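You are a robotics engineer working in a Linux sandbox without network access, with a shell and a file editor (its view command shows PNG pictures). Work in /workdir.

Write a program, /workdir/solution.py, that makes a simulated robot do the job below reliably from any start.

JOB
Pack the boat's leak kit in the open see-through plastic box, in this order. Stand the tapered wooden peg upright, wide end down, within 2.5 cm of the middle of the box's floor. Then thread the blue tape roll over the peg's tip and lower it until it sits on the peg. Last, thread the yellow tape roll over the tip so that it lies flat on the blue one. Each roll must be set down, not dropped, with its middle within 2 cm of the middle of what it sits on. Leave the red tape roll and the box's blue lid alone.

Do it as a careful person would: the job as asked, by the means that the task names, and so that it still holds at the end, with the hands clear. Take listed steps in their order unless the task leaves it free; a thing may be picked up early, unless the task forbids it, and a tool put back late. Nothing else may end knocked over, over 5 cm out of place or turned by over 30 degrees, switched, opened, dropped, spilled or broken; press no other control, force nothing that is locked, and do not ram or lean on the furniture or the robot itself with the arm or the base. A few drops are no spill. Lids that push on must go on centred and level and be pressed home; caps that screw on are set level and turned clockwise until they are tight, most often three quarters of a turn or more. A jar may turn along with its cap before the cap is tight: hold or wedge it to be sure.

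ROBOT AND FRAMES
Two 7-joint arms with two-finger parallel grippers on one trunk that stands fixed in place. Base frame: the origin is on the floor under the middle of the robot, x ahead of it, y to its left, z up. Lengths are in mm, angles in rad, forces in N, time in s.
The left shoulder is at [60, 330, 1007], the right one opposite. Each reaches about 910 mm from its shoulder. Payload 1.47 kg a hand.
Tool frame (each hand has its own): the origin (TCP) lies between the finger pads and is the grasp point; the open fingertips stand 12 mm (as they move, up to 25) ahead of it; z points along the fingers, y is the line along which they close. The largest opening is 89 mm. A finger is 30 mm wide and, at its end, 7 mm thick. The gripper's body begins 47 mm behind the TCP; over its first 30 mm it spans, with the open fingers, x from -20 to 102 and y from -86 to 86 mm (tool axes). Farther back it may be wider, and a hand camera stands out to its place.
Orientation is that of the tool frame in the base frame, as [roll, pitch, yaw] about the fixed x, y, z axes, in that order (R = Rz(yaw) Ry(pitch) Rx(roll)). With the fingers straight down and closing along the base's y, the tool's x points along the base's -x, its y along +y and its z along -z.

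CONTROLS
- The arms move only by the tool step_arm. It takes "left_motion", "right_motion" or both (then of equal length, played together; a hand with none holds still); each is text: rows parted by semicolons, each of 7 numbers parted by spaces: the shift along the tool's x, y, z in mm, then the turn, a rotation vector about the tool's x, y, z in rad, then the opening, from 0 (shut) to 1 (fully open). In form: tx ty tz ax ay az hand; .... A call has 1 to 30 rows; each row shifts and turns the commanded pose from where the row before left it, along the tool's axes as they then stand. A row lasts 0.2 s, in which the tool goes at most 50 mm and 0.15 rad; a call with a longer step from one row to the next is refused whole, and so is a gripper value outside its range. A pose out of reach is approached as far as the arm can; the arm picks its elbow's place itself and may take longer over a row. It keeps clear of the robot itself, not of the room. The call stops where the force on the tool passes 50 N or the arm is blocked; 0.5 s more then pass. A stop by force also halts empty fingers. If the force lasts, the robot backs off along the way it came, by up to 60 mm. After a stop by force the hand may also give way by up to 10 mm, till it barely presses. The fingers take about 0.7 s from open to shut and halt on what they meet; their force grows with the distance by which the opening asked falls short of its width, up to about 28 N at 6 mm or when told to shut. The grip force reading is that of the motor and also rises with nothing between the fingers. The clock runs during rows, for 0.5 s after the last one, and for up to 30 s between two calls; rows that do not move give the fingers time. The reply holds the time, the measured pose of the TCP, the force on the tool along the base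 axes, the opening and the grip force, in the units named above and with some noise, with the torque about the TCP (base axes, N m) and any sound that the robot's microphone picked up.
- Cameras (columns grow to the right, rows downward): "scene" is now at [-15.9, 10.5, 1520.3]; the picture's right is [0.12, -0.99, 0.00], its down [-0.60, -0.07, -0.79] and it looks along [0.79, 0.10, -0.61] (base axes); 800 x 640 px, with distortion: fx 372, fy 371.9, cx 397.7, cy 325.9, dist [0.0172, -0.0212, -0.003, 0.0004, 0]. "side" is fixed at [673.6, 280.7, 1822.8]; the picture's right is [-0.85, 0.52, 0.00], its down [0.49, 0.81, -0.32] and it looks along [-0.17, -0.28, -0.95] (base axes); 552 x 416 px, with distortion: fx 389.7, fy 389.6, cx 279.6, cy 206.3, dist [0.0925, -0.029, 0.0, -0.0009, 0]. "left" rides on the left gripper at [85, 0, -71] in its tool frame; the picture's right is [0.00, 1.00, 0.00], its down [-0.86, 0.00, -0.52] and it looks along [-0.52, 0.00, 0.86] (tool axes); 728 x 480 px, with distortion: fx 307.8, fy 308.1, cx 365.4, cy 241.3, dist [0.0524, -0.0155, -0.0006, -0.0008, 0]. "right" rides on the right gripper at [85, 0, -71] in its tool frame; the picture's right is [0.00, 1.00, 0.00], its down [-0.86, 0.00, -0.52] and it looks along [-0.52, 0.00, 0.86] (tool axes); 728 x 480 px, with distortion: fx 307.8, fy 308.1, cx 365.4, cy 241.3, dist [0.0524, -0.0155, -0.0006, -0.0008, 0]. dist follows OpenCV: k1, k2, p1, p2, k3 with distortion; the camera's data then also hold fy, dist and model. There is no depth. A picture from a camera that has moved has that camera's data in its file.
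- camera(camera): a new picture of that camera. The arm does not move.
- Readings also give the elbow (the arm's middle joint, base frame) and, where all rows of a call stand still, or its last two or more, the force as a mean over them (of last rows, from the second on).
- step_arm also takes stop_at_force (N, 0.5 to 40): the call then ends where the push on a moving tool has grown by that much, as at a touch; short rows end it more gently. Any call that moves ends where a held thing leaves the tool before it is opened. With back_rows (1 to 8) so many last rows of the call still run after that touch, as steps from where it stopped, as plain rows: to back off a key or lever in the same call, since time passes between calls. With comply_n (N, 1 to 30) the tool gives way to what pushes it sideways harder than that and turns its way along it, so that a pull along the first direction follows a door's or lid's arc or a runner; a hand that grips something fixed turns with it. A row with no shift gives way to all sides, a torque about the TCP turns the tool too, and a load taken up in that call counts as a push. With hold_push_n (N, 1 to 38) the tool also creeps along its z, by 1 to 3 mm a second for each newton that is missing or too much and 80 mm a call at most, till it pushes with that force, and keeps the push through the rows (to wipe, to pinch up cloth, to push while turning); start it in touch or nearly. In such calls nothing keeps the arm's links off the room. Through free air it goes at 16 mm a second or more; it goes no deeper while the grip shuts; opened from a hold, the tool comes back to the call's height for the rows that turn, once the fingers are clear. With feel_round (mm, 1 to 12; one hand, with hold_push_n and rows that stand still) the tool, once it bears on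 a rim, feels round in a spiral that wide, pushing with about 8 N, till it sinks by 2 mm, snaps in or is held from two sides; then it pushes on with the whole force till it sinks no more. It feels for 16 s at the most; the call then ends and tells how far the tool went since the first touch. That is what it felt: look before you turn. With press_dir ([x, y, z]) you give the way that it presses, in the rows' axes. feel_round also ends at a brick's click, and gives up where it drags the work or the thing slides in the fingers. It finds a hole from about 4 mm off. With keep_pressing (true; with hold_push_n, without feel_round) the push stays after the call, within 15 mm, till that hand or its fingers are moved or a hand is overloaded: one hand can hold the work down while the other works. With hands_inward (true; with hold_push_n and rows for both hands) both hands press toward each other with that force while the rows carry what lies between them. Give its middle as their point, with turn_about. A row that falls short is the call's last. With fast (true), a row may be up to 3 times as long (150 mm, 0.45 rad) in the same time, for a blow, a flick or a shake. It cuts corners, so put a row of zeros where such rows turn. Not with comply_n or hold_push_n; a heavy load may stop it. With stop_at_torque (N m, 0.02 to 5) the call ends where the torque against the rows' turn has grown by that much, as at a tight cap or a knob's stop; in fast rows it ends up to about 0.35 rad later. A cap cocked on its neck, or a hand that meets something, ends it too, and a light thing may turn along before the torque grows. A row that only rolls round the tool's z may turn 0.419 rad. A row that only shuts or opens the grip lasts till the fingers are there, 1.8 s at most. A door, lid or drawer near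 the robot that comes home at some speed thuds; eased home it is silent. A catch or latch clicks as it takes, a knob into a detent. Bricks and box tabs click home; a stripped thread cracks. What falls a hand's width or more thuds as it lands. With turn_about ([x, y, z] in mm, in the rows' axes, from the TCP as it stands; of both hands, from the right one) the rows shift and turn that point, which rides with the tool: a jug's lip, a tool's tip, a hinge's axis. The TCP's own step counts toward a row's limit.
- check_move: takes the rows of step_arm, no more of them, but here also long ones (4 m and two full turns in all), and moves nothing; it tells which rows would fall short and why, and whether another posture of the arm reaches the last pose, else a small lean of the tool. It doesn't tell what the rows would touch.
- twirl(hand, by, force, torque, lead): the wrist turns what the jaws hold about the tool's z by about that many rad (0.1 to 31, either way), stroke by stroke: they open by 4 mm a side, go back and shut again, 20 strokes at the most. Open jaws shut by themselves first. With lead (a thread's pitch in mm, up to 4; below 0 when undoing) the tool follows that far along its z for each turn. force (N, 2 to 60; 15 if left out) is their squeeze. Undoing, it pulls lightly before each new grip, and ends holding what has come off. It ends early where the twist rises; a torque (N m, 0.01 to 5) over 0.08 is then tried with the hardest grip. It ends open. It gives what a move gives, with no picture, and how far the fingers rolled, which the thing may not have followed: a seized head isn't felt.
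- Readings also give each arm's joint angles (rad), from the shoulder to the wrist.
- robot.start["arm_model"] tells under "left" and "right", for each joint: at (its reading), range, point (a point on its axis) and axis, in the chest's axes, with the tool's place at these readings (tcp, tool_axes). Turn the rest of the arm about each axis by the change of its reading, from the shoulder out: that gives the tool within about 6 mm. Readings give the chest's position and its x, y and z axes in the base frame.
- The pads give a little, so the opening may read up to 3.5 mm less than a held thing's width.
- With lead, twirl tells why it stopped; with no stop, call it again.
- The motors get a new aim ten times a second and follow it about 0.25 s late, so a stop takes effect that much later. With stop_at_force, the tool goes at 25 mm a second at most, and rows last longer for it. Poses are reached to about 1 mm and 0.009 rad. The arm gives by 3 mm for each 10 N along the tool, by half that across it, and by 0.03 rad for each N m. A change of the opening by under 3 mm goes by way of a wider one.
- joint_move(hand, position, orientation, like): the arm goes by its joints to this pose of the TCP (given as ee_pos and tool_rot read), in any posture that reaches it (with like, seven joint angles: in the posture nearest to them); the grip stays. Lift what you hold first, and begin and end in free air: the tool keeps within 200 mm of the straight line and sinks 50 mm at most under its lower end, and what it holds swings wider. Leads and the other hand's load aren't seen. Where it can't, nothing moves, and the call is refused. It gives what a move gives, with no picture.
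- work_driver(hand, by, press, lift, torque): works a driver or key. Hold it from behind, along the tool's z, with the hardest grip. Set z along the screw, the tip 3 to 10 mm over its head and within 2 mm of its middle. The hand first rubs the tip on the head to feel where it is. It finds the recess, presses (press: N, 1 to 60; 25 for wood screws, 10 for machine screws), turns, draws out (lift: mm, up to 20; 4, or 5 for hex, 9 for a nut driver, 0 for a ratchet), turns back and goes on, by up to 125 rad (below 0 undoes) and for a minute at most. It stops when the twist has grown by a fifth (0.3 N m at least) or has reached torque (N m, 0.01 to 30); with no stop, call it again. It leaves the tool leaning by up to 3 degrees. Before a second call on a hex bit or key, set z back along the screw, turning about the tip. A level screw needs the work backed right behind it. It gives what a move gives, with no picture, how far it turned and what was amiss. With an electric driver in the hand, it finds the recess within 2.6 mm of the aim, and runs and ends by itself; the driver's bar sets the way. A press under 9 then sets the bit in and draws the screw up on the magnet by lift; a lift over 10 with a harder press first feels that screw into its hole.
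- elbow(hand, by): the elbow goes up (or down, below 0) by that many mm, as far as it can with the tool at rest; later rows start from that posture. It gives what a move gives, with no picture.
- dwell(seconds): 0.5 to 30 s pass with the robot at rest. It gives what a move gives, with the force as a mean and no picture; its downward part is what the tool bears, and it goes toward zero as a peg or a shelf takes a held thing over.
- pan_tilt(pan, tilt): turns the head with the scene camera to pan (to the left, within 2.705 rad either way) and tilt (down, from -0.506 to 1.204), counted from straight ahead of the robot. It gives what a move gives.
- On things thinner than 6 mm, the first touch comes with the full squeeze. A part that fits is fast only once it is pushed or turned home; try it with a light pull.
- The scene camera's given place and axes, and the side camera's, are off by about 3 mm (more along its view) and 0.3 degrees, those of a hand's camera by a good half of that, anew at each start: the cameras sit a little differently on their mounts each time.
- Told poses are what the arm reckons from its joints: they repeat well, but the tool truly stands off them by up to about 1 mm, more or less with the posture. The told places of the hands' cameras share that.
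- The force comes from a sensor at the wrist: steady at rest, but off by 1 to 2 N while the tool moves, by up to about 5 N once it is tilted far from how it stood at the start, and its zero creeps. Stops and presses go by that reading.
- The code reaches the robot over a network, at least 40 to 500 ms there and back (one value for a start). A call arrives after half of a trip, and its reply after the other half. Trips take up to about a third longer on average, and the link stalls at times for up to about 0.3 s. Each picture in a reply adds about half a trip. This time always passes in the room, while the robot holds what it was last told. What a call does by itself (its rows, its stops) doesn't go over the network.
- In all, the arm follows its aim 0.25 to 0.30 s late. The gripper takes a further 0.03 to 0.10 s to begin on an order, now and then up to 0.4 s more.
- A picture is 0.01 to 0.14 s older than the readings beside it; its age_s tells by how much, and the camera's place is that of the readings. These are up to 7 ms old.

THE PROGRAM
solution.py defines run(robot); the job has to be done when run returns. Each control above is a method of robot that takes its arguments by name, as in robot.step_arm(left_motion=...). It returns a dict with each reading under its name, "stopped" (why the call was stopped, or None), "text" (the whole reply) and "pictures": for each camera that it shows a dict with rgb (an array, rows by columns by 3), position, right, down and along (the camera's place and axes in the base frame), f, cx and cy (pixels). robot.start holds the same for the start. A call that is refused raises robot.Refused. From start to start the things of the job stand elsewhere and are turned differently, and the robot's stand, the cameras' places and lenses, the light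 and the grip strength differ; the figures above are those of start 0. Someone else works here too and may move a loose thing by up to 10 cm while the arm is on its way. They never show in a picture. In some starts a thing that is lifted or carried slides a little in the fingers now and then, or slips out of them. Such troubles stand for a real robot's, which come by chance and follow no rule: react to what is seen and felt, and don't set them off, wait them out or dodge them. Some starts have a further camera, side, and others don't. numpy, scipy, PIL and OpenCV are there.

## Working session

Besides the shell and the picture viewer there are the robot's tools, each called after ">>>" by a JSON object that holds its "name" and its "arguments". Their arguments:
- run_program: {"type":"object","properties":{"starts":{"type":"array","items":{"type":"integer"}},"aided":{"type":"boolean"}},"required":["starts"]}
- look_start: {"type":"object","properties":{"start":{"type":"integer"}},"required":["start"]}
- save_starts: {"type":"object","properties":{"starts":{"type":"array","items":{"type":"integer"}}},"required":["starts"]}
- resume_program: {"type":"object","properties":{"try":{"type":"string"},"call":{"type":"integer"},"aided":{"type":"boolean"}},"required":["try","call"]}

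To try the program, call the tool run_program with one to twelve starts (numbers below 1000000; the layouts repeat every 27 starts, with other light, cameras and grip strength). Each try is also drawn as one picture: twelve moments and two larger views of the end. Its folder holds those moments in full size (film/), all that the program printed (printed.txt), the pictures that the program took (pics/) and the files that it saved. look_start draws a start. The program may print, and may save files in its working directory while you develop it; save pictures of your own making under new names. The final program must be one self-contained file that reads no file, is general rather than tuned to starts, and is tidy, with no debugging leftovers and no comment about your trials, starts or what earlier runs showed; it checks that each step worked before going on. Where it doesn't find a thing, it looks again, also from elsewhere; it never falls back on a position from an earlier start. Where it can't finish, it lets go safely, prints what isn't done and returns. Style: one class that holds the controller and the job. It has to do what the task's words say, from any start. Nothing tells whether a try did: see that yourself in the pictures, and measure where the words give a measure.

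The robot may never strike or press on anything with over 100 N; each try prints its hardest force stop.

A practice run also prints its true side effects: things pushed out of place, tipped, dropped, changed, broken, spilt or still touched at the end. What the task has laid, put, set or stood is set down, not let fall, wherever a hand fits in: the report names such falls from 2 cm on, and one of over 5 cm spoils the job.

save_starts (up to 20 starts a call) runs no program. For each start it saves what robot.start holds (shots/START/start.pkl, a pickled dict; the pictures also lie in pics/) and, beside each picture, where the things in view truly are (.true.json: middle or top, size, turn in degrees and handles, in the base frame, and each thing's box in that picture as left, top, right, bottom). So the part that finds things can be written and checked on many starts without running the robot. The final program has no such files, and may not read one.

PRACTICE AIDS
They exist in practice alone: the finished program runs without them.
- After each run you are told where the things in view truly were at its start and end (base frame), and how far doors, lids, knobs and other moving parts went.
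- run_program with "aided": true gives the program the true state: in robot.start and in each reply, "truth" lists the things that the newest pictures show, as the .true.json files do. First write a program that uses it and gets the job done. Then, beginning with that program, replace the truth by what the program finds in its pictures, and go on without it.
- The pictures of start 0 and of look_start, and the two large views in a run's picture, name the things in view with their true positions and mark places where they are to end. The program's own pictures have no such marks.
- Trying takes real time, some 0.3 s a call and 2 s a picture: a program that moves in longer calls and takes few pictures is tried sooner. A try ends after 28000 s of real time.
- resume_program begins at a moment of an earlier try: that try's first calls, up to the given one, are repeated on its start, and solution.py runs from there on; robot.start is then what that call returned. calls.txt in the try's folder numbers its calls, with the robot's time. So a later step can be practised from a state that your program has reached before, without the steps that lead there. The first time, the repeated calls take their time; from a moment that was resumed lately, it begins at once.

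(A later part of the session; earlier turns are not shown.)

>>> {"name": "run_program", "arguments": {"starts": [0,8,10,15,18,21], "aided": true}}

```text
start 0: the program ran to its end; ended at 211 s after 88 calls; force stops 0; side effects: none; picture: runs/008_start0/film.png
truly, at the start (base frame, mm): softwood bung middle [644.0, 46.0, 947.0], turned 79.0 degrees; blue box top [627.0, -185.0, 914.0], turned 93.0 degrees; insulating tape roll middle [700.0, 214.0, 919.0], turned 77.0 degrees; insulating tape roll middle [807.0, 229.0, 919.0], turned -2.0 degrees; food box middle [627.0, -185.0, 944.0], turned 93.0 degrees; upper basket key middle [736.0, -115.0, 1180.0], slid to -0.0 (shut 0.0, open 3.0); lower basket key middle [736.0, -115.0, 1070.0], slid to -0.0 (shut 0.0, open 3.0); air fryer heat dial middle [724.0, -115.0, 985.0], turned to 140.0 degrees (shut 0.0, open 210.0); insulating tape roll middle [630.0, 300.0, 919.0], turned -90.0 degrees; upper air fryer drawer middle [810.0, 22.0, 1179.0], slid to 0.0 (shut 0.0, open 220.0)
truly, at the end (base frame, mm): softwood bung middle [632.0, -182.0, 951.0], turned 100.0 degrees; blue box top [627.0, -185.0, 914.0], turned 93.0 degrees; insulating tape roll middle [632.0, -182.0, 961.0], turned 46.0 degrees; insulating tape roll middle [634.0, -181.0, 979.0], turned -48.0 degrees; food box middle [627.0, -185.0, 944.0], turned 93.0 degrees; insulating tape roll middle [630.0, 300.0, 919.0], turned -90.0 degrees; upper basket key middle [736.0, -115.0, 1180.0], slid to -0.0 (shut 0.0, open 3.0); lower basket key middle [736.0, -115.0, 1070.0], slid to -0.0 (shut 0.0, open 3.0); microwave door middle [658.0, -544.0, 1222.0], turned to 0.0 degrees (shut 0.0, open 100.0); air fryer heat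 dial middle [724.0, -115.0, 985.0], turned to 140.0 degrees (shut 0.0, open 210.0); lid middle [700.0, 480.0, 915.0], turned -90.0 degrees
truly, parts that move: upper basket key slides from 0 (shut) to 3 (open) mm: -0 at the start, -0 to -0 on the way, -0 at the end; lower basket key slides from 0 (shut) to 3 (open) mm: -0 at the start, -0 to -0 on the way, -0 at the end; air fryer heat dial turns from 0 (shut) to 210 (open) degrees: 140 at the start, 140 to 140 on the way, 140 at the end; upper air fryer drawer slides from 0 (shut) to 220 (open) mm: 0 at the start, 0 to 0 on the way, 0 at the end; microwave door turns from 0 (shut) to 100 (open) degrees: 0 at the start, 0 to 0 on the way, 0 at the end; lower air fryer drawer slides from 0 (shut) to 220 (open) mm: 0 at the start, 0 to 0 on the way, 0 at the end; mug cupboard door turns from 0 (shut) to 100 (open) degrees: 0 at the start, 0 to 0 on the way, 0 at the end; dry goods drawer slides from 0 (shut) to 450 (open) mm: 0 at the start, 0 to 0 on the way, 0 at the end
57222349220345) -> [ 62.26 116.74  90.21   0.17   0.79   0.01]  [0.0s]
route(right, [  0.79 106.23 128.78   0.17   0.79   0.01]) -> [[ 47.79 394.45  90.21   0.97   0.78   0.  ] [ 61.8  225.6  124.64   0.23   0.78   0.  ] [ 42.94 176.97 119.13   0.32   0.79   0.01] [  0.79 106.23 128.78   0.17   0.79   0.01]]  [0.5s]
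  #77 t191 r 19r [ -0.4 106.2 129.2] [ 9. 45.  0.] F[-1.7, 0.2, 0.1] op52.4 g28.0   
  #78 camera right
hold(right, <yellow [  4.9 105.5 110.4] [ 0. -0.  1.] m0.96 p0.99>) -> None <yellow [  4.9 105.5 110.4] [ 0. -0.  1.] m0.00 p0.00><yellow [-9.7  1.7 16.9] [ 0.71 -0.01 -0.7 ] m0.00 p0.00> [0.0s]
detect(<>, box) -> <box [ 64.2 116.5  34. ] [ 0.05 -1.    0.  ] m0.63 p0.87>  [0.1s]
see_stack(<>) -> True <blue [ 67.2 117.4  52.4] [ 0. -0.  1.] m0.75 p0.80> [0.0s]
placing(right, <yellow [ 67.2 117.4  70.4] [0. 0. 1.] m0.00 p0.00>, 33.57222349220345) -> [ 61.89 118.02  89.25   0.17   0.79   0.01]  [0.0s]
route(right, [ 61.89 118.02 122.83   0.17   0.79   0.01]) -> [array([ 61.89, 118.02, 122.83,   0.17,   0.79,   0.01])]  [0.0s]
  #79 t194 r 4r [ 62.7 118.  122.5] [10. 45.  0.] F[-1.8, 0.1, -0.5] op52.4 g27.8   
  #80 camera right
hold(right, <yellow [ 67.4 117.2 104.4] [-0. -0.  1.] m0.93 p0.99>) -> None <yellow [ 67.4 117.2 104.4] [-0. -0.  1.] m0.00 p0.00><yellow [-9.8  1.7 15.9] [ 0.71 -0.01 -0.7 ] m0.00 p0.00> [0.0s]
  #81 t196 r 3r [ 62.6 117.6 116.2] [10. 45.  0.] F[-1.8, 0.1, -0.4] op52.4 g27.8 3.5  
  #82 t199 r 9r [ 62.4 117.6  95.9] [10. 45.  0.] F[-1.3, 0.1, -0.5] op52.4 g27.7 3.5  
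  #83 t202 r 25r [ 63.2 118.1  91. ] [10. 45.  0.] F[-1.6, 0.2, 0.6] op52.4 g28.0 3.5 stopped in row 10 (right hand): the force on the tool changed by as much as was asked; the commanded pose now lies on the row's line, as far along as the tool got 
lower(right, [ 62.65 118.14  88.54   0.17   0.79   0.01]) -> 2.4580247603193897  [0.0s]
  #85 t205 r 3r [ 63.2 118.2  91. ] [10. 45.  0.] F[-1.7, 0.3, -0.1] op69.2 g0.0   
  #86 t207 r 4r [ 62.7 118.6 122.3] [10. 45.  0.] F[-1.6, 0.2, -0.2] op69.5 g0.0   
  #87 camera right
detect(<>, box) -> <box [ 62.5 116.4  34. ] [-0.06  1.    0.  ] m0.37 p0.82>  [0.1s]
inspect(yellow, <>) -> None <yellow [ 68.1 117.7  72.4] [0.09 0.01 1.  ] m0.95 p0.99> [0.1s]
route(right, [-187.87   26.35  227.      0.17    0.      0.  ]) -> [array([-187.87,   26.35,  227.  ,    0.17,    0.  ,    0.  ])]  [0.0s]
  #88 t210 r 9r [-188.7   26.2  226.1] [10.  1.  0.] F[-0.8, -0.2, 0.0] op69.5 g0.1   
frame [ 565.6 -299.7  910. ] [ 1. -0.  0.]

start 8: the program ran to its end; ended at 204 s after 92 calls; force stops 0; side effects: none; picture: runs/008_start8/film.png
truly, at the start (base frame, mm): softwood bung middle [477.0, -368.0, 947.0], turned 143.0 degrees; blue box top [401.0, -497.0, 914.0], turned -122.0 degrees; insulating tape roll middle [757.0, -343.0, 919.0], turned 108.0 degrees; insulating tape roll middle [645.0, -254.0, 919.0], turned -123.0 degrees; upper basket key middle [475.0, -566.0, 1180.0], slid to -0.0 (shut 0.0, open 3.0); lower basket key middle [475.0, -566.0, 1070.0], slid to -0.0 (shut 0.0, open 3.0); food box middle [401.0, -497.0, 944.0], turned -122.0 degrees; air fryer heat dial middle [466.0, -558.0, 985.0], turned to 140.0 degrees (shut 0.0, open 210.0); upper air fryer drawer middle [624.0, -522.0, 1179.0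], slid to 0.0 (shut 0.0, open 220.0); lower air fryer drawer middle [624.0, -522.0, 995.0], slid to 0.0 (shut 0.0, open 220.0); air fryer middle [677.0, -620.0, 1102.0], turned -135.0 degrees; terracotta dish middle [667.0, -610.0, 1312.0], turned -135.0 degrees
truly, at the end (base frame, mm): softwood bung middle [402.0, -497.0, 951.0], turned 120.0 degrees; blue box top [401.0, -497.0, 914.0], turned -122.0 degrees; insulating tape roll middle [402.0, -497.0, 961.0], turned 101.0 degrees; insulating tape roll middle [403.0, -497.0, 979.0], turned 146.0 degrees; microwave door middle [116.0, -815.0, 1222.0], turned to 0.0 degrees (shut 0.0, open 100.0); mug cupboard door middle [31.0, -809.0, 874.0], turned to 0.0 degrees (shut 0.0, open 100.0); microwave turntable middle [238.0, -948.0, 1119.0], turned to 0.0 degrees (shut 0.0, open 90.0)
truly, parts that move: upper basket key slides from 0 (shut) to 3 (open) mm: -0 at the start, -0 to -0 on the way, -0 at the end; lower basket key slides from 0 (shut) to 3 (open) mm: -0 at the start, -0 to -0 on the way, -0 at the end; air fryer heat dial turns from 0 (shut) to 210 (open) degrees: 140 at the start, 140 to 140 on the way, 140 at the end; upper air fryer drawer slides from 0 (shut) to 220 (open) mm: 0 at the start, 0 to 0 on the way, 0 at the end; lower air fryer drawer slides from 0 (shut) to 220 (open) mm: 0 at the start, 0 to 0 on the way, 0 at the end; microwave door turns from 0 (shut) to 100 (open) degrees: 0 at the start, 0 to 0 on the way, 0 at the end; mug cupboard door turns from 0 (shut) to 100 (open) degrees: 0 at the start, 0 to 0 on the way, 0 at the end; microwave stop button slides from 0 (shut) to 2 (open) mm: -0 at the start, -0 to -0 on the way, -0 at the end
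69.15 140.     0.32   0.61  -0.  ] [ 44.12 311.08 118.49   0.11   0.61  -0.  ] [ 27.21 198.38 128.9   -0.35   0.61   0.  ]]  [0.5s]
  #81 t187 r 22r [ 26.9 198.1 127.7] [-20.  34.   0.] F[0.4, -0.5, -0.5] op52.5 g27.8   
  #82 camera right
hold(right, <yellow [ 29.5 198.8 110.7] [ 0.   -0.01  1.  ] m0.92 p0.96>) -> None <yellow [ 29.5 198.8 110.7] [ 0.   -0.01  1.  ] m0.00 p0.00><yellow [-7.7 -1.4 15.3] [ 0.57 -0.   -0.82] m0.00 p0.00> [0.0s]
detect(<>, box) -> <box [ 72.4 180.6  34. ] [-0.22  0.98  0.  ] m0.64 p0.86>  [0.1s]
see_stack(<>) -> True <blue [ 71.7 182.   51.1] [ 0. -0.  1.] m0.84 p0.86> [0.0s]
placing(right, <yellow [ 71.7 182.   69.1] [0. 0. 1.] m0.00 p0.00>, 34.886262139208014) -> [ 69.   181.42  86.07  -0.35   0.61   0.  ]  [0.0s]
route(right, [ 69.   181.42 120.96  -0.35   0.61   0.  ]) -> [array([ 69.  , 181.42, 120.96,  -0.35,   0.61,   0.  ])]  [0.0s]
  #83 t188 r 3r [ 69.5 181.6 120.9] [-20.  35.   0.] F[0.0, -0.2, -0.5] op52.5 g27.7   
  #84 camera right
hold(right, <yellow [ 72.1 182.  103.9] [-0.  0.  1.] m0.89 p0.97>) -> None <yellow [ 72.1 182.  103.9] [-0.  0.  1.] m0.00 p0.00><yellow [-7.9 -1.2 15.3] [ 0.57 -0.   -0.82] m0.00 p0.00> [0.0s]
  #85 t190 r 2r [ 68.6 181.3 114.9] [-20.  35.  -0.] F[0.2, -0.3, -0.4] op52.5 g28.3 3.5  
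  #86 t192 r 9r [ 69.6 181.5  93.5] [-20.  35.   0.] F[0.4, -0.2, -0.4] op52.5 g27.9 3.5  
  #87 t194 r 25r [ 69.6 181.8  89.1] [-20.  35.   0.] F[0.1, -0.4, 0.3] op52.5 g27.7 3.5 stopped in row 10 (right hand): the force on the tool changed by as much as was asked; the commanded pose now lies on the row's line, as far along as the tool got 
lower(right, [ 69.15 181.55  86.15  -0.35   0.61   0.  ]) -> 2.9512827523183205  [0.0s]
  #89 t197 r 3r [ 69.6 181.9  89.1] [-20.  35.   0.] F[0.3, -0.4, -0.1] op69.9 g0.1   
  #90 t198 r 4r [ 69.1 181.9 121.3] [-20.  35.   1.] F[0.1, -0.3, -0.4] op69.9 g0.0   
  #91 camera right
detect(<>, box) -> <box [ 71.6 181.   34. ] [-0.21  0.98  0.  ] m0.51 p0.88>  [0.1s]
inspect(yellow, <>) -> None <yellow [ 72.  182.7  70.2] [0.02 0.   1.  ] m0.96 p0.99> [0.1s]
route(right, [-130.48 -219.66  226.9    -1.05    0.      0.  ]) -> [[ -88.24   89.57  163.74   -0.68    0.36    0.01] [-102.3   -18.88  158.3    -0.72    0.21    0.01] [-124.86 -119.27  173.08   -0.82    0.15    0.  ] [-130.48 -219.66  226.9    -1.05    0.      0.  ]]  [0.5s]
  #92 t204 r 20r [-128.9 -220.   228.8] [-60.  -0.  -0.] F[-0.3, -0.7, 0.2] op69.9 g0.0   
frame [ 223.91 -574.58  910.  ] [ 0.71 -0.7   0.  ]

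start 10: the program ran to its end; ended at 237 s after 103 calls; force stops 0; side effects: none; picture: runs/008_start10/film.png
truly, at the start (base frame, mm): softwood bung middle [698.0, -83.0, 947.0], turned -31.0 degrees; blue box top [643.0, -285.0, 914.0], turned 179.0 degrees; insulating tape roll middle [748.0, 254.0, 919.0], turned 73.0 degrees; insulating tape roll middle [846.0, 244.0, 919.0], turned -75.0 degrees; lower basket key middle [736.0, -165.0, 1070.0], slid to -0.0 (shut 0.0, open 3.0); air fryer heat dial middle [724.0, -165.0, 985.0], turned to 140.0 degrees (shut 0.0, open 210.0); food box middle [643.0, -285.0, 944.0], turned 179.0 degrees; insulating tape roll middle [630.0, 250.0, 919.0], turned -90.0 degrees; upper air fryer drawer middle [810.0, -28.0, 1179.0], slid to 0.0 (shut 0.0, open 220.0)
truly, at the end (base frame, mm): softwood bung middle [644.0, -285.0, 951.0], turned -162.0 degrees; blue box top [643.0, -285.0, 914.0], turned 179.0 degrees; insulating tape roll middle [643.0, -285.0, 961.0], turned -58.0 degrees; insulating tape roll middle [644.0, -286.0, 979.0], turned -126.0 degrees; insulating tape roll middle [630.0, 250.0, 919.0], turned -90.0 degrees; food box middle [643.0, -285.0, 944.0], turned 179.0 degrees; upper basket key middle [736.0, -165.0, 1180.0], slid to -0.0 (shut 0.0, open 3.0); lower basket key middle [736.0, -165.0, 1070.0], slid to -0.0 (shut 0.0, open 3.0); air fryer heat dial middle [724.0, -165.0, 985.0], turned to 140.0 degrees (shut 0.0, open 210.0); lid middle [700.0, 430.0, 915.0], turned -90.0 degrees
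truly, parts that move: lower basket key slides from 0 (shut) to 3 (open) mm: -0 at the start, -0 to -0 on the way, -0 at the end; air fryer heat dial turns from 0 (shut) to 210 (open) degrees: 140 at the start, 140 to 140 on the way, 140 at the end; upper air fryer drawer slides from 0 (shut) to 220 (open) mm: 0 at the start, 0 to 0 on the way, 0 at the end; upper basket key slides from 0 (shut) to 3 (open) mm: -0 at the start, -0 to -0 on the way, -0 at the end; microwave door turns from 0 (shut) to 100 (open) degrees: 0 at the start, 0 to 0 on the way, 0 at the end; lower air fryer drawer slides from 0 (shut) to 220 (open) mm: 0 at the start, 0 to 0 on the way, 0 at the end; microwave turntable turns from 0 (shut) to 90 (open) degrees: 0 at the start, 0 to 0 on the way, 0 at the end; mug cupboard door turns from 0 (shut) to 100 (open) degrees: 0 at the start, 0 to 0 on the way, 0 at the end
5.53 224.05  95.49  -0.98   0.79  -0.  ] [ 54.44 173.78 129.68  -0.87   0.79  -0.  ] [ 45.77 160.42 137.48  -0.96   0.79   0.  ] [ 41.97 125.35 129.57  -1.05   0.78   0.  ]]  [0.7s]
  #92 t216 l 13r [ 41.9 126.1 129.3] [-60.  45.  -0.] F[0.6, 0.1, 0.2] op50.5 g22.1   
  #93 camera left
hold(left, <yellow [ 44.2 119.6 106.8] [0.   0.01 1.  ] m0.91 p0.98>) -> None <yellow [ 44.2 119.6 106.8] [0.   0.01 1.  ] m0.00 p0.00><yellow [-11.2   1.2  20.7] [ 0.71 -0.   -0.71] m0.00 p0.00> [0.0s]
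detect(<>, box) -> <box [78.5 63.2 34. ] [-1.    0.03  0.  ] m0.39 p0.80>  [0.1s]
see_stack(<>) -> True <blue [78.  62.  50.5] [ 0. -0.  1.] m0.76 p0.78> [0.0s]
placing(left, <yellow [78.  62.  68.5] [0. 0. 1.] m0.00 p0.00>, 35.54291060771436) -> [75.66 68.35 91.   -1.05  0.78  0.  ]  [0.0s]
route(left, [ 75.66  68.35 126.54  -1.05   0.78   0.  ]) -> [array([ 75.66,  68.35, 126.54,  -1.05,   0.78,   0.  ])]  [0.0s]
  #94 t218 l 4r [ 75.2  68.1 126.5] [-60.  45.   0.] F[0.3, -0.5, 0.1] op50.5 g21.8   
  #95 camera left
hold(left, <yellow [ 78.1  62.1 101.9] [-0. -0.  1.] m0.85 p0.96>) -> None <yellow [ 78.1  62.1 101.9] [-0. -0.  1.] m0.00 p0.00><yellow [-12.6   0.6  22.2] [ 0.71 -0.   -0.71] m0.00 p0.00> [0.0s]
  #96 t220 l 2r [ 75.5  68.2 123.1] [-60.  45.   0.] F[0.4, -0.2, 0.1] op50.5 g21.1 3.5  
  #97 t223 l 10r [ 75.3  67.8 100.4] [-59.  45.  -1.] F[0.0, -0.5, 0.2] op50.5 g21.9 3.5  
  #98 t226 l 25r [75.2 68.6 92.4] [-59.  45.  -1.] F[0.3, -0.2, 1.1] op49.9 g21.3 3.5 stopped in row 15 (left hand): the force on the tool changed by as much as was asked; the commanded pose now lies on the row's line, as far along as the tool got 
lower(left, [75.1  68.14 93.08 -1.05  0.78  0.  ]) -> -0.577504349137385  [0.0s]
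  #100 t230 l 3r [75.  68.6 92.5] [-60.  45.   0.] F[0.3, -0.4, 0.4] op70.5 g0.1   
  #101 t231 l 5r [ 75.5  68.5 128.2] [-60.  45.   0.] F[0.1, -0.4, 0.2] op69.9 g0.1   
  #102 camera left
detect(<>, box) -> <box [77.8 64.1 34. ] [-1.    0.04  0.  ] m0.43 p0.89>  [0.1s]
inspect(yellow, <>) -> None <yellow [78.2 62.2 67.4] [ 0.   -0.03  1.  ] m0.92 p0.98> [0.1s]
route(left, [-190.13  620.88  227.1    -0.17    0.      0.  ]) -> [[   9.08  206.63  152.93   -0.83    0.59    0.  ] [ -57.32  344.71  177.65   -0.61    0.39    0.  ] [-123.72  482.8   202.38   -0.39    0.2     0.  ] [-190.13  620.88  227.1    -0.17    0.      0.  ]]  [0.8s]
  #103 t237 l 20r [-188.4  621.9  229.2] [-10.   0.  -0.] F[0.5, -0.5, 0.4] op70.5 g0.1   
frame [ 565.65 -350.07  910.  ] [ 1. -0.  0.]

start 15: the program ran to its end; ended at 207 s after 93 calls; force stops 0; side effects: none; picture: runs/008_start15/film.png
truly, at the start (base frame, mm): softwood bung middle [769.0, 269.0, 947.0], turned 22.0 degrees; blue box top [645.0, -140.0, 914.0], turned -90.0 degrees; insulating tape roll middle [670.0, 47.0, 919.0], turned -36.0 degrees; insulating tape roll middle [791.0, 368.0, 919.0], turned -51.0 degrees; upper basket key middle [736.0, -65.0, 1180.0], slid to -0.0 (shut 0.0, open 3.0); lower basket key middle [736.0, -65.0, 1070.0], slid to -0.0 (shut 0.0, open 3.0); food box middle [645.0, -140.0, 944.0], turned -90.0 degrees; air fryer heat dial middle [724.0, -65.0, 985.0], turned to 140.0 degrees (shut 0.0, open 210.0); upper air fryer drawer middle [810.0, 72.0, 1179.0], slid to 0.0 (shut 0.0, open 220.0); lower air fryer drawer middle [810.0, 72.0, 995.0], slid to 0.0 (shut 0.0, open 220.0); potato middle [863.0, -10.0, 1327.0], turned -60.0 degrees
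truly, at the end (base frame, mm): softwood bung middle [635.0, -152.0, 951.0], turned 35.0 degrees; blue box top [634.0, -150.0, 914.0], turned -98.0 degrees; insulating tape roll middle [635.0, -152.0, 961.0], turned -86.0 degrees; insulating tape roll middle [636.0, -153.0, 979.0], turned -81.0 degrees; insulating tape roll middle [630.0, 350.0, 919.0], turned -90.0 degrees; food box middle [634.0, -150.0, 944.0], turned -98.0 degrees; microwave door middle [658.0, -494.0, 1222.0], turned to 0.0 degrees (shut 0.0, open 100.0); upper basket key middle [736.0, -65.0, 1180.0], slid to -0.0 (shut 0.0, open 3.0); lower basket key middle [736.0, -65.0, 1070.0], slid to -0.0 (shut 0.0, open 3.0); air fryer heat dial middle [724.0, -65.0, 985.0], turned to 140.0 degrees (shut 0.0, open 210.0); lid middle [700.0, 530.0, 915.0], turned -90.0 degrees; mug cupboard door middle [594.0, -550.0, 874.0], turned to 0.0 degrees (shut 0.0, open 100.0)
truly, parts that move: upper basket key slides from 0 (shut) to 3 (open) mm: -0 at the start, -0 to -0 on the way, -0 at the end; lower basket key slides from 0 (shut) to 3 (open) mm: -0 at the start, -0 to -0 on the way, -0 at the end; air fryer heat dial turns from 0 (shut) to 210 (open) degrees: 140 at the start, 140 to 140 on the way, 140 at the end; upper air fryer drawer slides from 0 (shut) to 220 (open) mm: 0 at the start, 0 to 0 on the way, 0 at the end; lower air fryer drawer slides from 0 (shut) to 220 (open) mm: 0 at the start, 0 to 0 on the way, 0 at the end; microwave door turns from 0 (shut) to 100 (open) degrees: 0 at the start, 0 to 0 on the way, 0 at the end; mug cupboard door turns from 0 (shut) to 100 (open) degrees: 0 at the start, 0 to 0 on the way, 0 at the end; dry goods drawer slides from 0 (shut) to 450 (open) mm: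 0 at the start, 0 to 0 on the way, 0 at the end
 -0.35   0.79   0.  ]) -> [[141.66 514.23  65.34  -0.63   0.79   0.  ] [ 56.51 348.35  80.97  -0.35   0.79   0.  ] [ 59.82 240.42 121.94  -0.15   0.79   0.  ] [  6.98 116.16 130.    -0.35   0.79   0.  ]]  [0.6s]
  #82 t188 l 27r [  8.4 116.1 132.5] [-20.  45.  -0.] F[0.0, 0.3, -0.2] op53.5 g27.7   
  #83 camera left
hold(left, <yellow [ 13.8 112.5 110.2] [0. 0. 1.] m0.97 p0.99>) -> None <yellow [ 13.8 112.5 110.2] [0. 0. 1.] m0.00 p0.00><yellow [-11.4   1.6  20.2] [ 0.71 -0.   -0.71] m0.00 p0.00> [0.0s]
detect(<>, box) -> <box [70.4 94.2 34. ] [-0.11 -0.99  0.  ] m0.52 p0.83>  [0.1s]
see_stack(<>) -> True <blue [71.8 92.9 48.1] [ 0. -0.  1.] m0.80 p0.83> [0.0s]
placing(left, <yellow [71.8 92.9 66.1] [0. 0. 1.] m0.00 p0.00>, 37.90154035159928) -> [67.12 97.42 88.45 -0.53  0.79  0.  ]  [0.0s]
route(left, [ 67.12  97.42 126.35  -0.53   0.79   0.  ]) -> [array([ 67.12,  97.42, 126.35,  -0.53,   0.79,   0.  ])]  [0.0s]
  #84 t190 l 4r [ 67.8  97.5 126.3] [-30.  45.   0.] F[0.2, 0.4, 0.3] op53.5 g27.1   
  #85 camera left
hold(left, <yellow [ 72.8  92.5 103.9] [-0.  0.  1.] m0.92 p0.98>) -> None <yellow [ 72.8  92.5 103.9] [-0.  0.  1.] m0.00 p0.00><yellow [-11.1   1.8  20.6] [ 0.71 -0.   -0.71] m0.00 p0.00> [0.0s]
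  #86 t191 l 2r [ 66.4  97.6 121. ] [-30.  45.   0.] F[0.4, 0.5, 0.2] op53.5 g28.2 3.5  
  #87 t194 l 11r [67.5 97.6 95.2] [-30.  45.  -0.] F[1.1, 0.3, 0.2] op53.5 g27.7 3.5  
  #88 t197 l 24r [67.1 97.7 89.6] [-30.  45.  -0.] F[0.2, 0.7, 0.9] op53.5 g28.1 3.5 stopped in row 12 (left hand): the force on the tool changed by as much as was asked; the commanded pose now lies on the row's line, as far along as the tool got 
lower(left, [66.91 97.85 88.49 -0.53  0.79  0.  ]) -> 1.114442298505793  [0.0s]
  #90 t200 l 3r [66.9 97.5 89.6] [-30.  45.   0.] F[-0.1, 0.6, 0.4] op69.6 g0.0   
  #91 t202 l 5r [ 66.9  97.5 126.7] [-30.  45.   0.] F[0.6, 0.4, 0.3] op69.6 g0.0   
  #92 camera left
detect(<>, box) -> <box [70.1 93.4 34. ] [-0.14 -0.99  0.  ] m0.38 p0.79>  [0.0s]
inspect(yellow, <>) -> None <yellow [72.  92.4 66.6] [ 0.04 -0.03  1.  ] m0.96 p0.99> [0.1s]
route(left, [-183.7   576.83  227.      0.      0.      0.  ]) -> [[  66.95   97.47  126.7    -0.53    0.79    0.  ] [ -58.38  337.15  176.85   -0.26    0.39    0.  ] [-183.7   576.83  227.      0.      0.      0.  ] [-183.7   576.83  227.      0.      0.      0.  ]]  [0.5s]
  #93 t207 l 18r [-182.7  577.3  229.1] [-0. -0.  0.] F[0.4, 0.1, -0.4] op69.6 g0.1   
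frame [ 563.25 -247.44  910.  ] [1. 0. 0.]

start 18: the program ran to its end; ended at 56 s after 7 calls; force stops 0; side effects: none; picture: runs/008_start18/film.png
truly, at the start (base frame, mm): softwood bung middle [739.0, -162.0, 947.0], turned -164.0 degrees; blue box top [622.0, -100.0, 914.0], turned -93.0 degrees; insulating tape roll middle [673.0, 113.0, 919.0], turned 31.0 degrees; insulating tape roll middle [726.0, 272.0, 919.0], turned -7.0 degrees; food box middle [622.0, -100.0, 944.0], turned -93.0 degrees; upper basket key middle [736.0, -65.0, 1180.0], slid to -0.0 (shut 0.0, open 3.0); lower basket key middle [736.0, -65.0, 1070.0], slid to -0.0 (shut 0.0, open 3.0); insulating tape roll middle [630.0, 350.0, 919.0], turned -90.0 degrees; microwave door middle [658.0, -494.0, 1222.0], turned to 0.0 degrees (shut 0.0, open 100.0); upper air fryer drawer middle [810.0, 72.0, 1179.0], slid to 0.0 (shut 0.0, open 220.0)
truly, at the end (base frame, mm): softwood bung middle [739.0, -162.0, 947.0], turned -164.0 degrees; blue box top [622.0, -100.0, 914.0], turned -93.0 degrees; insulating tape roll middle [673.0, 113.0, 919.0], turned 31.0 degrees; insulating tape roll middle [726.0, 272.0, 919.0], turned -7.0 degrees; insulating tape roll middle [630.0, 350.0, 919.0], turned -90.0 degrees; food box middle [622.0, -100.0, 944.0], turned -93.0 degrees; microwave door middle [658.0, -494.0, 1222.0], turned to 0.0 degrees (shut 0.0, open 100.0); upper basket key middle [736.0, -65.0, 1180.0], slid to -0.0 (shut 0.0, open 3.0); lower basket key middle [736.0, -65.0, 1070.0], slid to -0.0 (shut 0.0, open 3.0); air fryer heat dial middle [724.0, -65.0, 985.0], turned to 140.0 degrees (shut 0.0, open 210.0); lid middle [700.0, 530.0, 915.0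], turned -90.0 degrees; mug cupboard door middle [594.0, -550.0, 874.0], turned to 0.0 degrees (shut 0.0, open 100.0)
truly, parts that move: upper basket key slides from 0 (shut) to 3 (open) mm: -0 at the start, -0 to -0 on the way, -0 at the end; lower basket key slides from 0 (shut) to 3 (open) mm: -0 at the start, -0 to -0 on the way, -0 at the end; microwave door turns from 0 (shut) to 100 (open) degrees: 0 at the start, 0 to 0 on the way, 0 at the end; upper air fryer drawer slides from 0 (shut) to 220 (open) mm: 0 at the start, 0 to 0 on the way, 0 at the end; air fryer heat dial turns from 0 (shut) to 210 (open) degrees: 140 at the start, 140 to 140 on the way, 140 at the end; mug cupboard door turns from 0 (shut) to 100 (open) degrees: 0 at the start, 0 to 0 on the way, 0 at the end; lower air fryer drawer slides from 0 (shut) to 220 (open) mm: 0 at the start, 0 to 0 on the way, 0 at the end
] [10. -0.  0.] F[0.4, 0.2, -0.1] op88.7 g0.0   
  #4 camera scene
detect(<>, box) -> <box [ 57.9 147.5  34. ] [0.05 1.   0.  ] m0.99 p1.00>  [0.1s]
detect(<>, lid) -> None  [0.1s]
detect(<>, peg) -> <peg [248.   67.8  14.2] [ 0.96 -0.26 -0.13] m0.42 p0.62>  [0.3s]
detect(<>, blue) -> <blue [111.9 359.9   9. ] [0. 0. 1.] m0.71 p0.93>  [0.1s]
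detect(<>, yellow) -> <yellow [163.3 520.9   9. ] [0. 0. 1.] m0.71 p0.99>  [0.1s]
detect(<>, red) -> <red [ 65.9 597.1   9. ] [0. 0. 1.] m0.72 p0.97>  [0.1s]
route(right, [-90.  110.  210.    0.1   0.9   0. ]) -> [array([-90. , 110. , 210. ,   0.1,   0.9,   0. ])]  [0.0s]
  #5 t22 r 10r [-89.8 110.2 209.6] [ 6. 52. -0.] F[0.3, -0.3, 0.5] op88.7 g0.0   
  #6 camera right
match_corner(<>) -> None [ 565.76 -247.2   910.  ] -0.0030 [0.0s]
detect(<>, box) -> <box [ 58.1 148.8  34. ] [-0.06 -1.    0.  ] m0.98 p0.99>  [0.1s]
detect(<>, lid) -> None  [0.0s]
detect(<>, peg) -> <peg [189.6  85.   37.5] [0. 0. 1.] m0.84 p0.89>  [0.2s]
detect(<>, blue) -> <blue [110.2 364.6   9. ] [0. 0. 1.] m0.81 p0.99>  [0.0s]
detect(<>, yellow) -> <yellow [162.3 524.7   9. ] [0. 0. 1.] m0.78 p1.00>  [0.1s]
detect(<>, red) -> None  [0.0s]
Trying again: no hand has room to take the peg to the box
Trying again: no hand has room to take the peg to the box
Trying again: no hand has room to take the peg to the box
Trying again: no hand has room to take the peg to the box
Trying again: no hand has room to take the peg to the box
Trying again: no hand has room to take the peg to the box
Trying again: no hand has room to take the peg to the box
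Trying again: no hand has room to take the peg to the box
Trying again: no hand has room to take the peg to the box
Trying again: no hand has room to take the peg to the box
Trying again: no hand has room to take the peg to the box
Trying again: no hand has room to take the peg to the box
Trying again: no hand has room to take the peg to the box
Trying again: no hand has room to take the peg to the box
Trying again: no hand has room to take the peg to the box
Trying again: no hand has room to take the peg to the box
route(right, [-187.34  -27.76  226.9     0.17    0.      0.  ]) -> [array([-187.34,  -27.76,  226.9 ,    0.17,    0.  ,    0.  ])]  [0.0s]
  #7 t56 r 10r [-187.7  -27.7  227.1] [10.  0.  0.] F[0.3, 0.6, 0.3] op88.7 g0.0   
Not done: stand the peg in the middle of the box
Not done: seat the blue roll on the peg
Not done: lay the yellow roll on the blue one
frame [ 565.76 -247.2   910.  ] [ 1. -0.  0.]

start 21: the program ran to its end; ended at 59 s after 8 calls; force stops 0; side effects: none; picture: runs/008_start21/film.png
truly, at the start (base frame, mm): softwood bung middle [720.0, 261.0, 947.0], turned 23.0 degrees; blue box top [873.0, -102.0, 914.0], turned -45.0 degrees; insulating tape roll middle [709.0, 53.0, 919.0], turned -67.0 degrees; insulating tape roll middle [636.0, 279.0, 919.0], turned -146.0 degrees; insulating tape roll middle [516.0, 234.0, 919.0], turned -45.0 degrees; lid middle [438.0, 410.0, 915.0], turned -45.0 degrees
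truly, at the end (base frame, mm): softwood bung middle [720.0, 261.0, 947.0], turned 23.0 degrees; blue box top [873.0, -102.0, 914.0], turned -45.0 degrees; insulating tape roll middle [709.0, 53.0, 919.0], turned -67.0 degrees; insulating tape roll middle [636.0, 279.0, 919.0], turned -146.0 degrees; lid middle [438.0, 410.0, 915.0], turned -45.0 degrees; flat cheese box middle [587.0, 700.0, 1134.0], turned -40.0 degrees; flat cheese box middle [580.0, 707.0, 1105.0], turned -45.0 degrees; bread bin lid middle [555.0, 711.0, 1066.0], turned -45.0 degrees; insulating tape roll middle [516.0, 234.0, 919.0], turned -45.0 degrees; bread bin middle [565.0, 721.0, 978.0], turned -45.0 degrees; slate board middle [558.0, 714.0, 913.0], turned -45.0 degrees
truly, parts that move: lower basket key slides from 0 (shut) to 3 (open) mm: -0 at the start, -0 to -0 on the way, -0 at the end; upper basket key slides from 0 (shut) to 3 (open) mm: -0 at the start, -0 to -0 on the way, -0 at the end; air fryer heat dial turns from 0 (shut) to 210 (open) degrees: 140 at the start, 140 to 140 on the way, 140 at the end; upper air fryer drawer slides from 0 (shut) to 220 (open) mm: 0 at the start, 0 to 0 on the way, 0 at the end
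a scene
detect(<>, box) -> <box [ 89.8 100.5  34. ] [-0. -1.  0.] m0.71 p0.99>  [0.1s]
detect(<>, lid) -> <lid [141.9 773.4   5. ] [ 0.01 -1.    0.  ] m0.97 p0.98>  [0.1s]
detect(<>, peg) -> <peg [236.6 466.8  37.5] [0. 0. 1.] m0.46 p1.04>  [0.4s]
detect(<>, blue) -> <blue [ 83.1 327.    9. ] [0. 0. 1.] m0.73 p0.89>  [0.1s]
detect(<>, yellow) -> <yellow [189.  539.4   9. ] [0. 0. 1.] m0.64 p1.00>  [0.1s]
detect(<>, red) -> <red [ 71.2 592.2   9. ] [0. 0. 1.] m0.78 p0.99>  [0.1s]
route(right, [-90.  110.  210.    0.1   0.9   0. ]) -> [array([-90. , 110. , 210. ,   0.1,   0.9,   0. ])]  [0.0s]
  #6 t25 r 14r [-90.3 108.6 210.4] [ 6. 51. -0.] F[-0.1, -0.2, 0.5] op88.8 g0.0   
  #7 camera right
match_corner(<>) -> None [ 892.35 -236.54  910.  ] 0.7060 [0.0s]
detect(<>, box) -> <box [ 83.3 110.2  34. ] [-0.02 -1.    0.  ] m0.96 p1.00>  [0.1s]
detect(<>, lid) -> None  [0.0s]
detect(<>, peg) -> <peg [345.  107.3  14.2] [-0.97 -0.22 -0.13] m0.86 p1257.71>  [0.6s]
detect(<>, blue) -> <blue [ 76.1 340.3   9. ] [0. 0. 1.] m0.78 p1.00>  [0.1s]
detect(<>, yellow) -> <yellow [185.3 555.2   9. ] [0. 0. 1.] m0.76 p1.00>  [0.1s]
detect(<>, red) -> None  [0.0s]
Trying again: no hand has room to take the peg to the box
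Trying again: no hand has room to take the peg to the box
Trying again: no hand has room to take the peg to the box
Trying again: no hand has room to take the peg to the box
Trying again: no hand has room to take the peg to the box
Trying again: no hand has room to take the peg to the box
Trying again: no hand has room to take the peg to the box
Trying again: no hand has room to take the peg to the box
Trying again: no hand has room to take the peg to the box
Trying again: no hand has room to take the peg to the box
Trying again: no hand has room to take the peg to the box
Trying again: no hand has room to take the peg to the box
Trying again: no hand has room to take the peg to the box
Trying again: no hand has room to take the peg to the box
Trying again: no hand has room to take the peg to the box
Trying again: no hand has room to take the peg to the box
route(right, [-356.24  408.47  227.1    -0.35    0.      0.  ]) -> [array([-356.24,  408.47,  227.1 ,   -0.35,    0.  ,    0.  ])]  [0.0s]
  #8 t58 r 14r [-357.7  408.1  225.9] [-20.   0.  -0.] F[0.1, 0.2, 0.2] op88.8 g0.1   
Not done: stand the peg in the middle of the box
Not done: seat the blue roll on the peg
Not done: lay the yellow roll on the blue one
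frame [ 892.35 -236.54  910.  ] [0.71 0.71 0.  ]
```

```bash
cd /workdir; grep -e Trying -e Stopping -e 'Not done' -e Error runs/00[89]*/printed.txt runs/01*/printed.txt | uniq -c
```

```text
      4 runs/008_start15/printed.txt:Trying again: the fingers met something on the way to the blue
     16 runs/008_start18/printed.txt:Trying again: no hand has room to take the peg to the box
      1 runs/008_start18/printed.txt:Not done: stand the peg in the middle of the box
      1 runs/008_start18/printed.txt:Not done: seat the blue roll on the peg
      1 runs/008_start18/printed.txt:Not done: lay the yellow roll on the blue one
     16 runs/008_start21/printed.txt:Trying again: no hand has room to take the peg to the box
      1 runs/008_start21/printed.txt:Not done: stand the peg in the middle of the box
      1 runs/008_start21/printed.txt:Not done: seat the blue roll on the peg
      1 runs/008_start21/printed.txt:Not done: lay the yellow roll on the blue one
      1 runs/008_start8/printed.txt:Trying again: the peg is no longer where it wasgrep: runs/01*/printed.txt: No such file or directory
```

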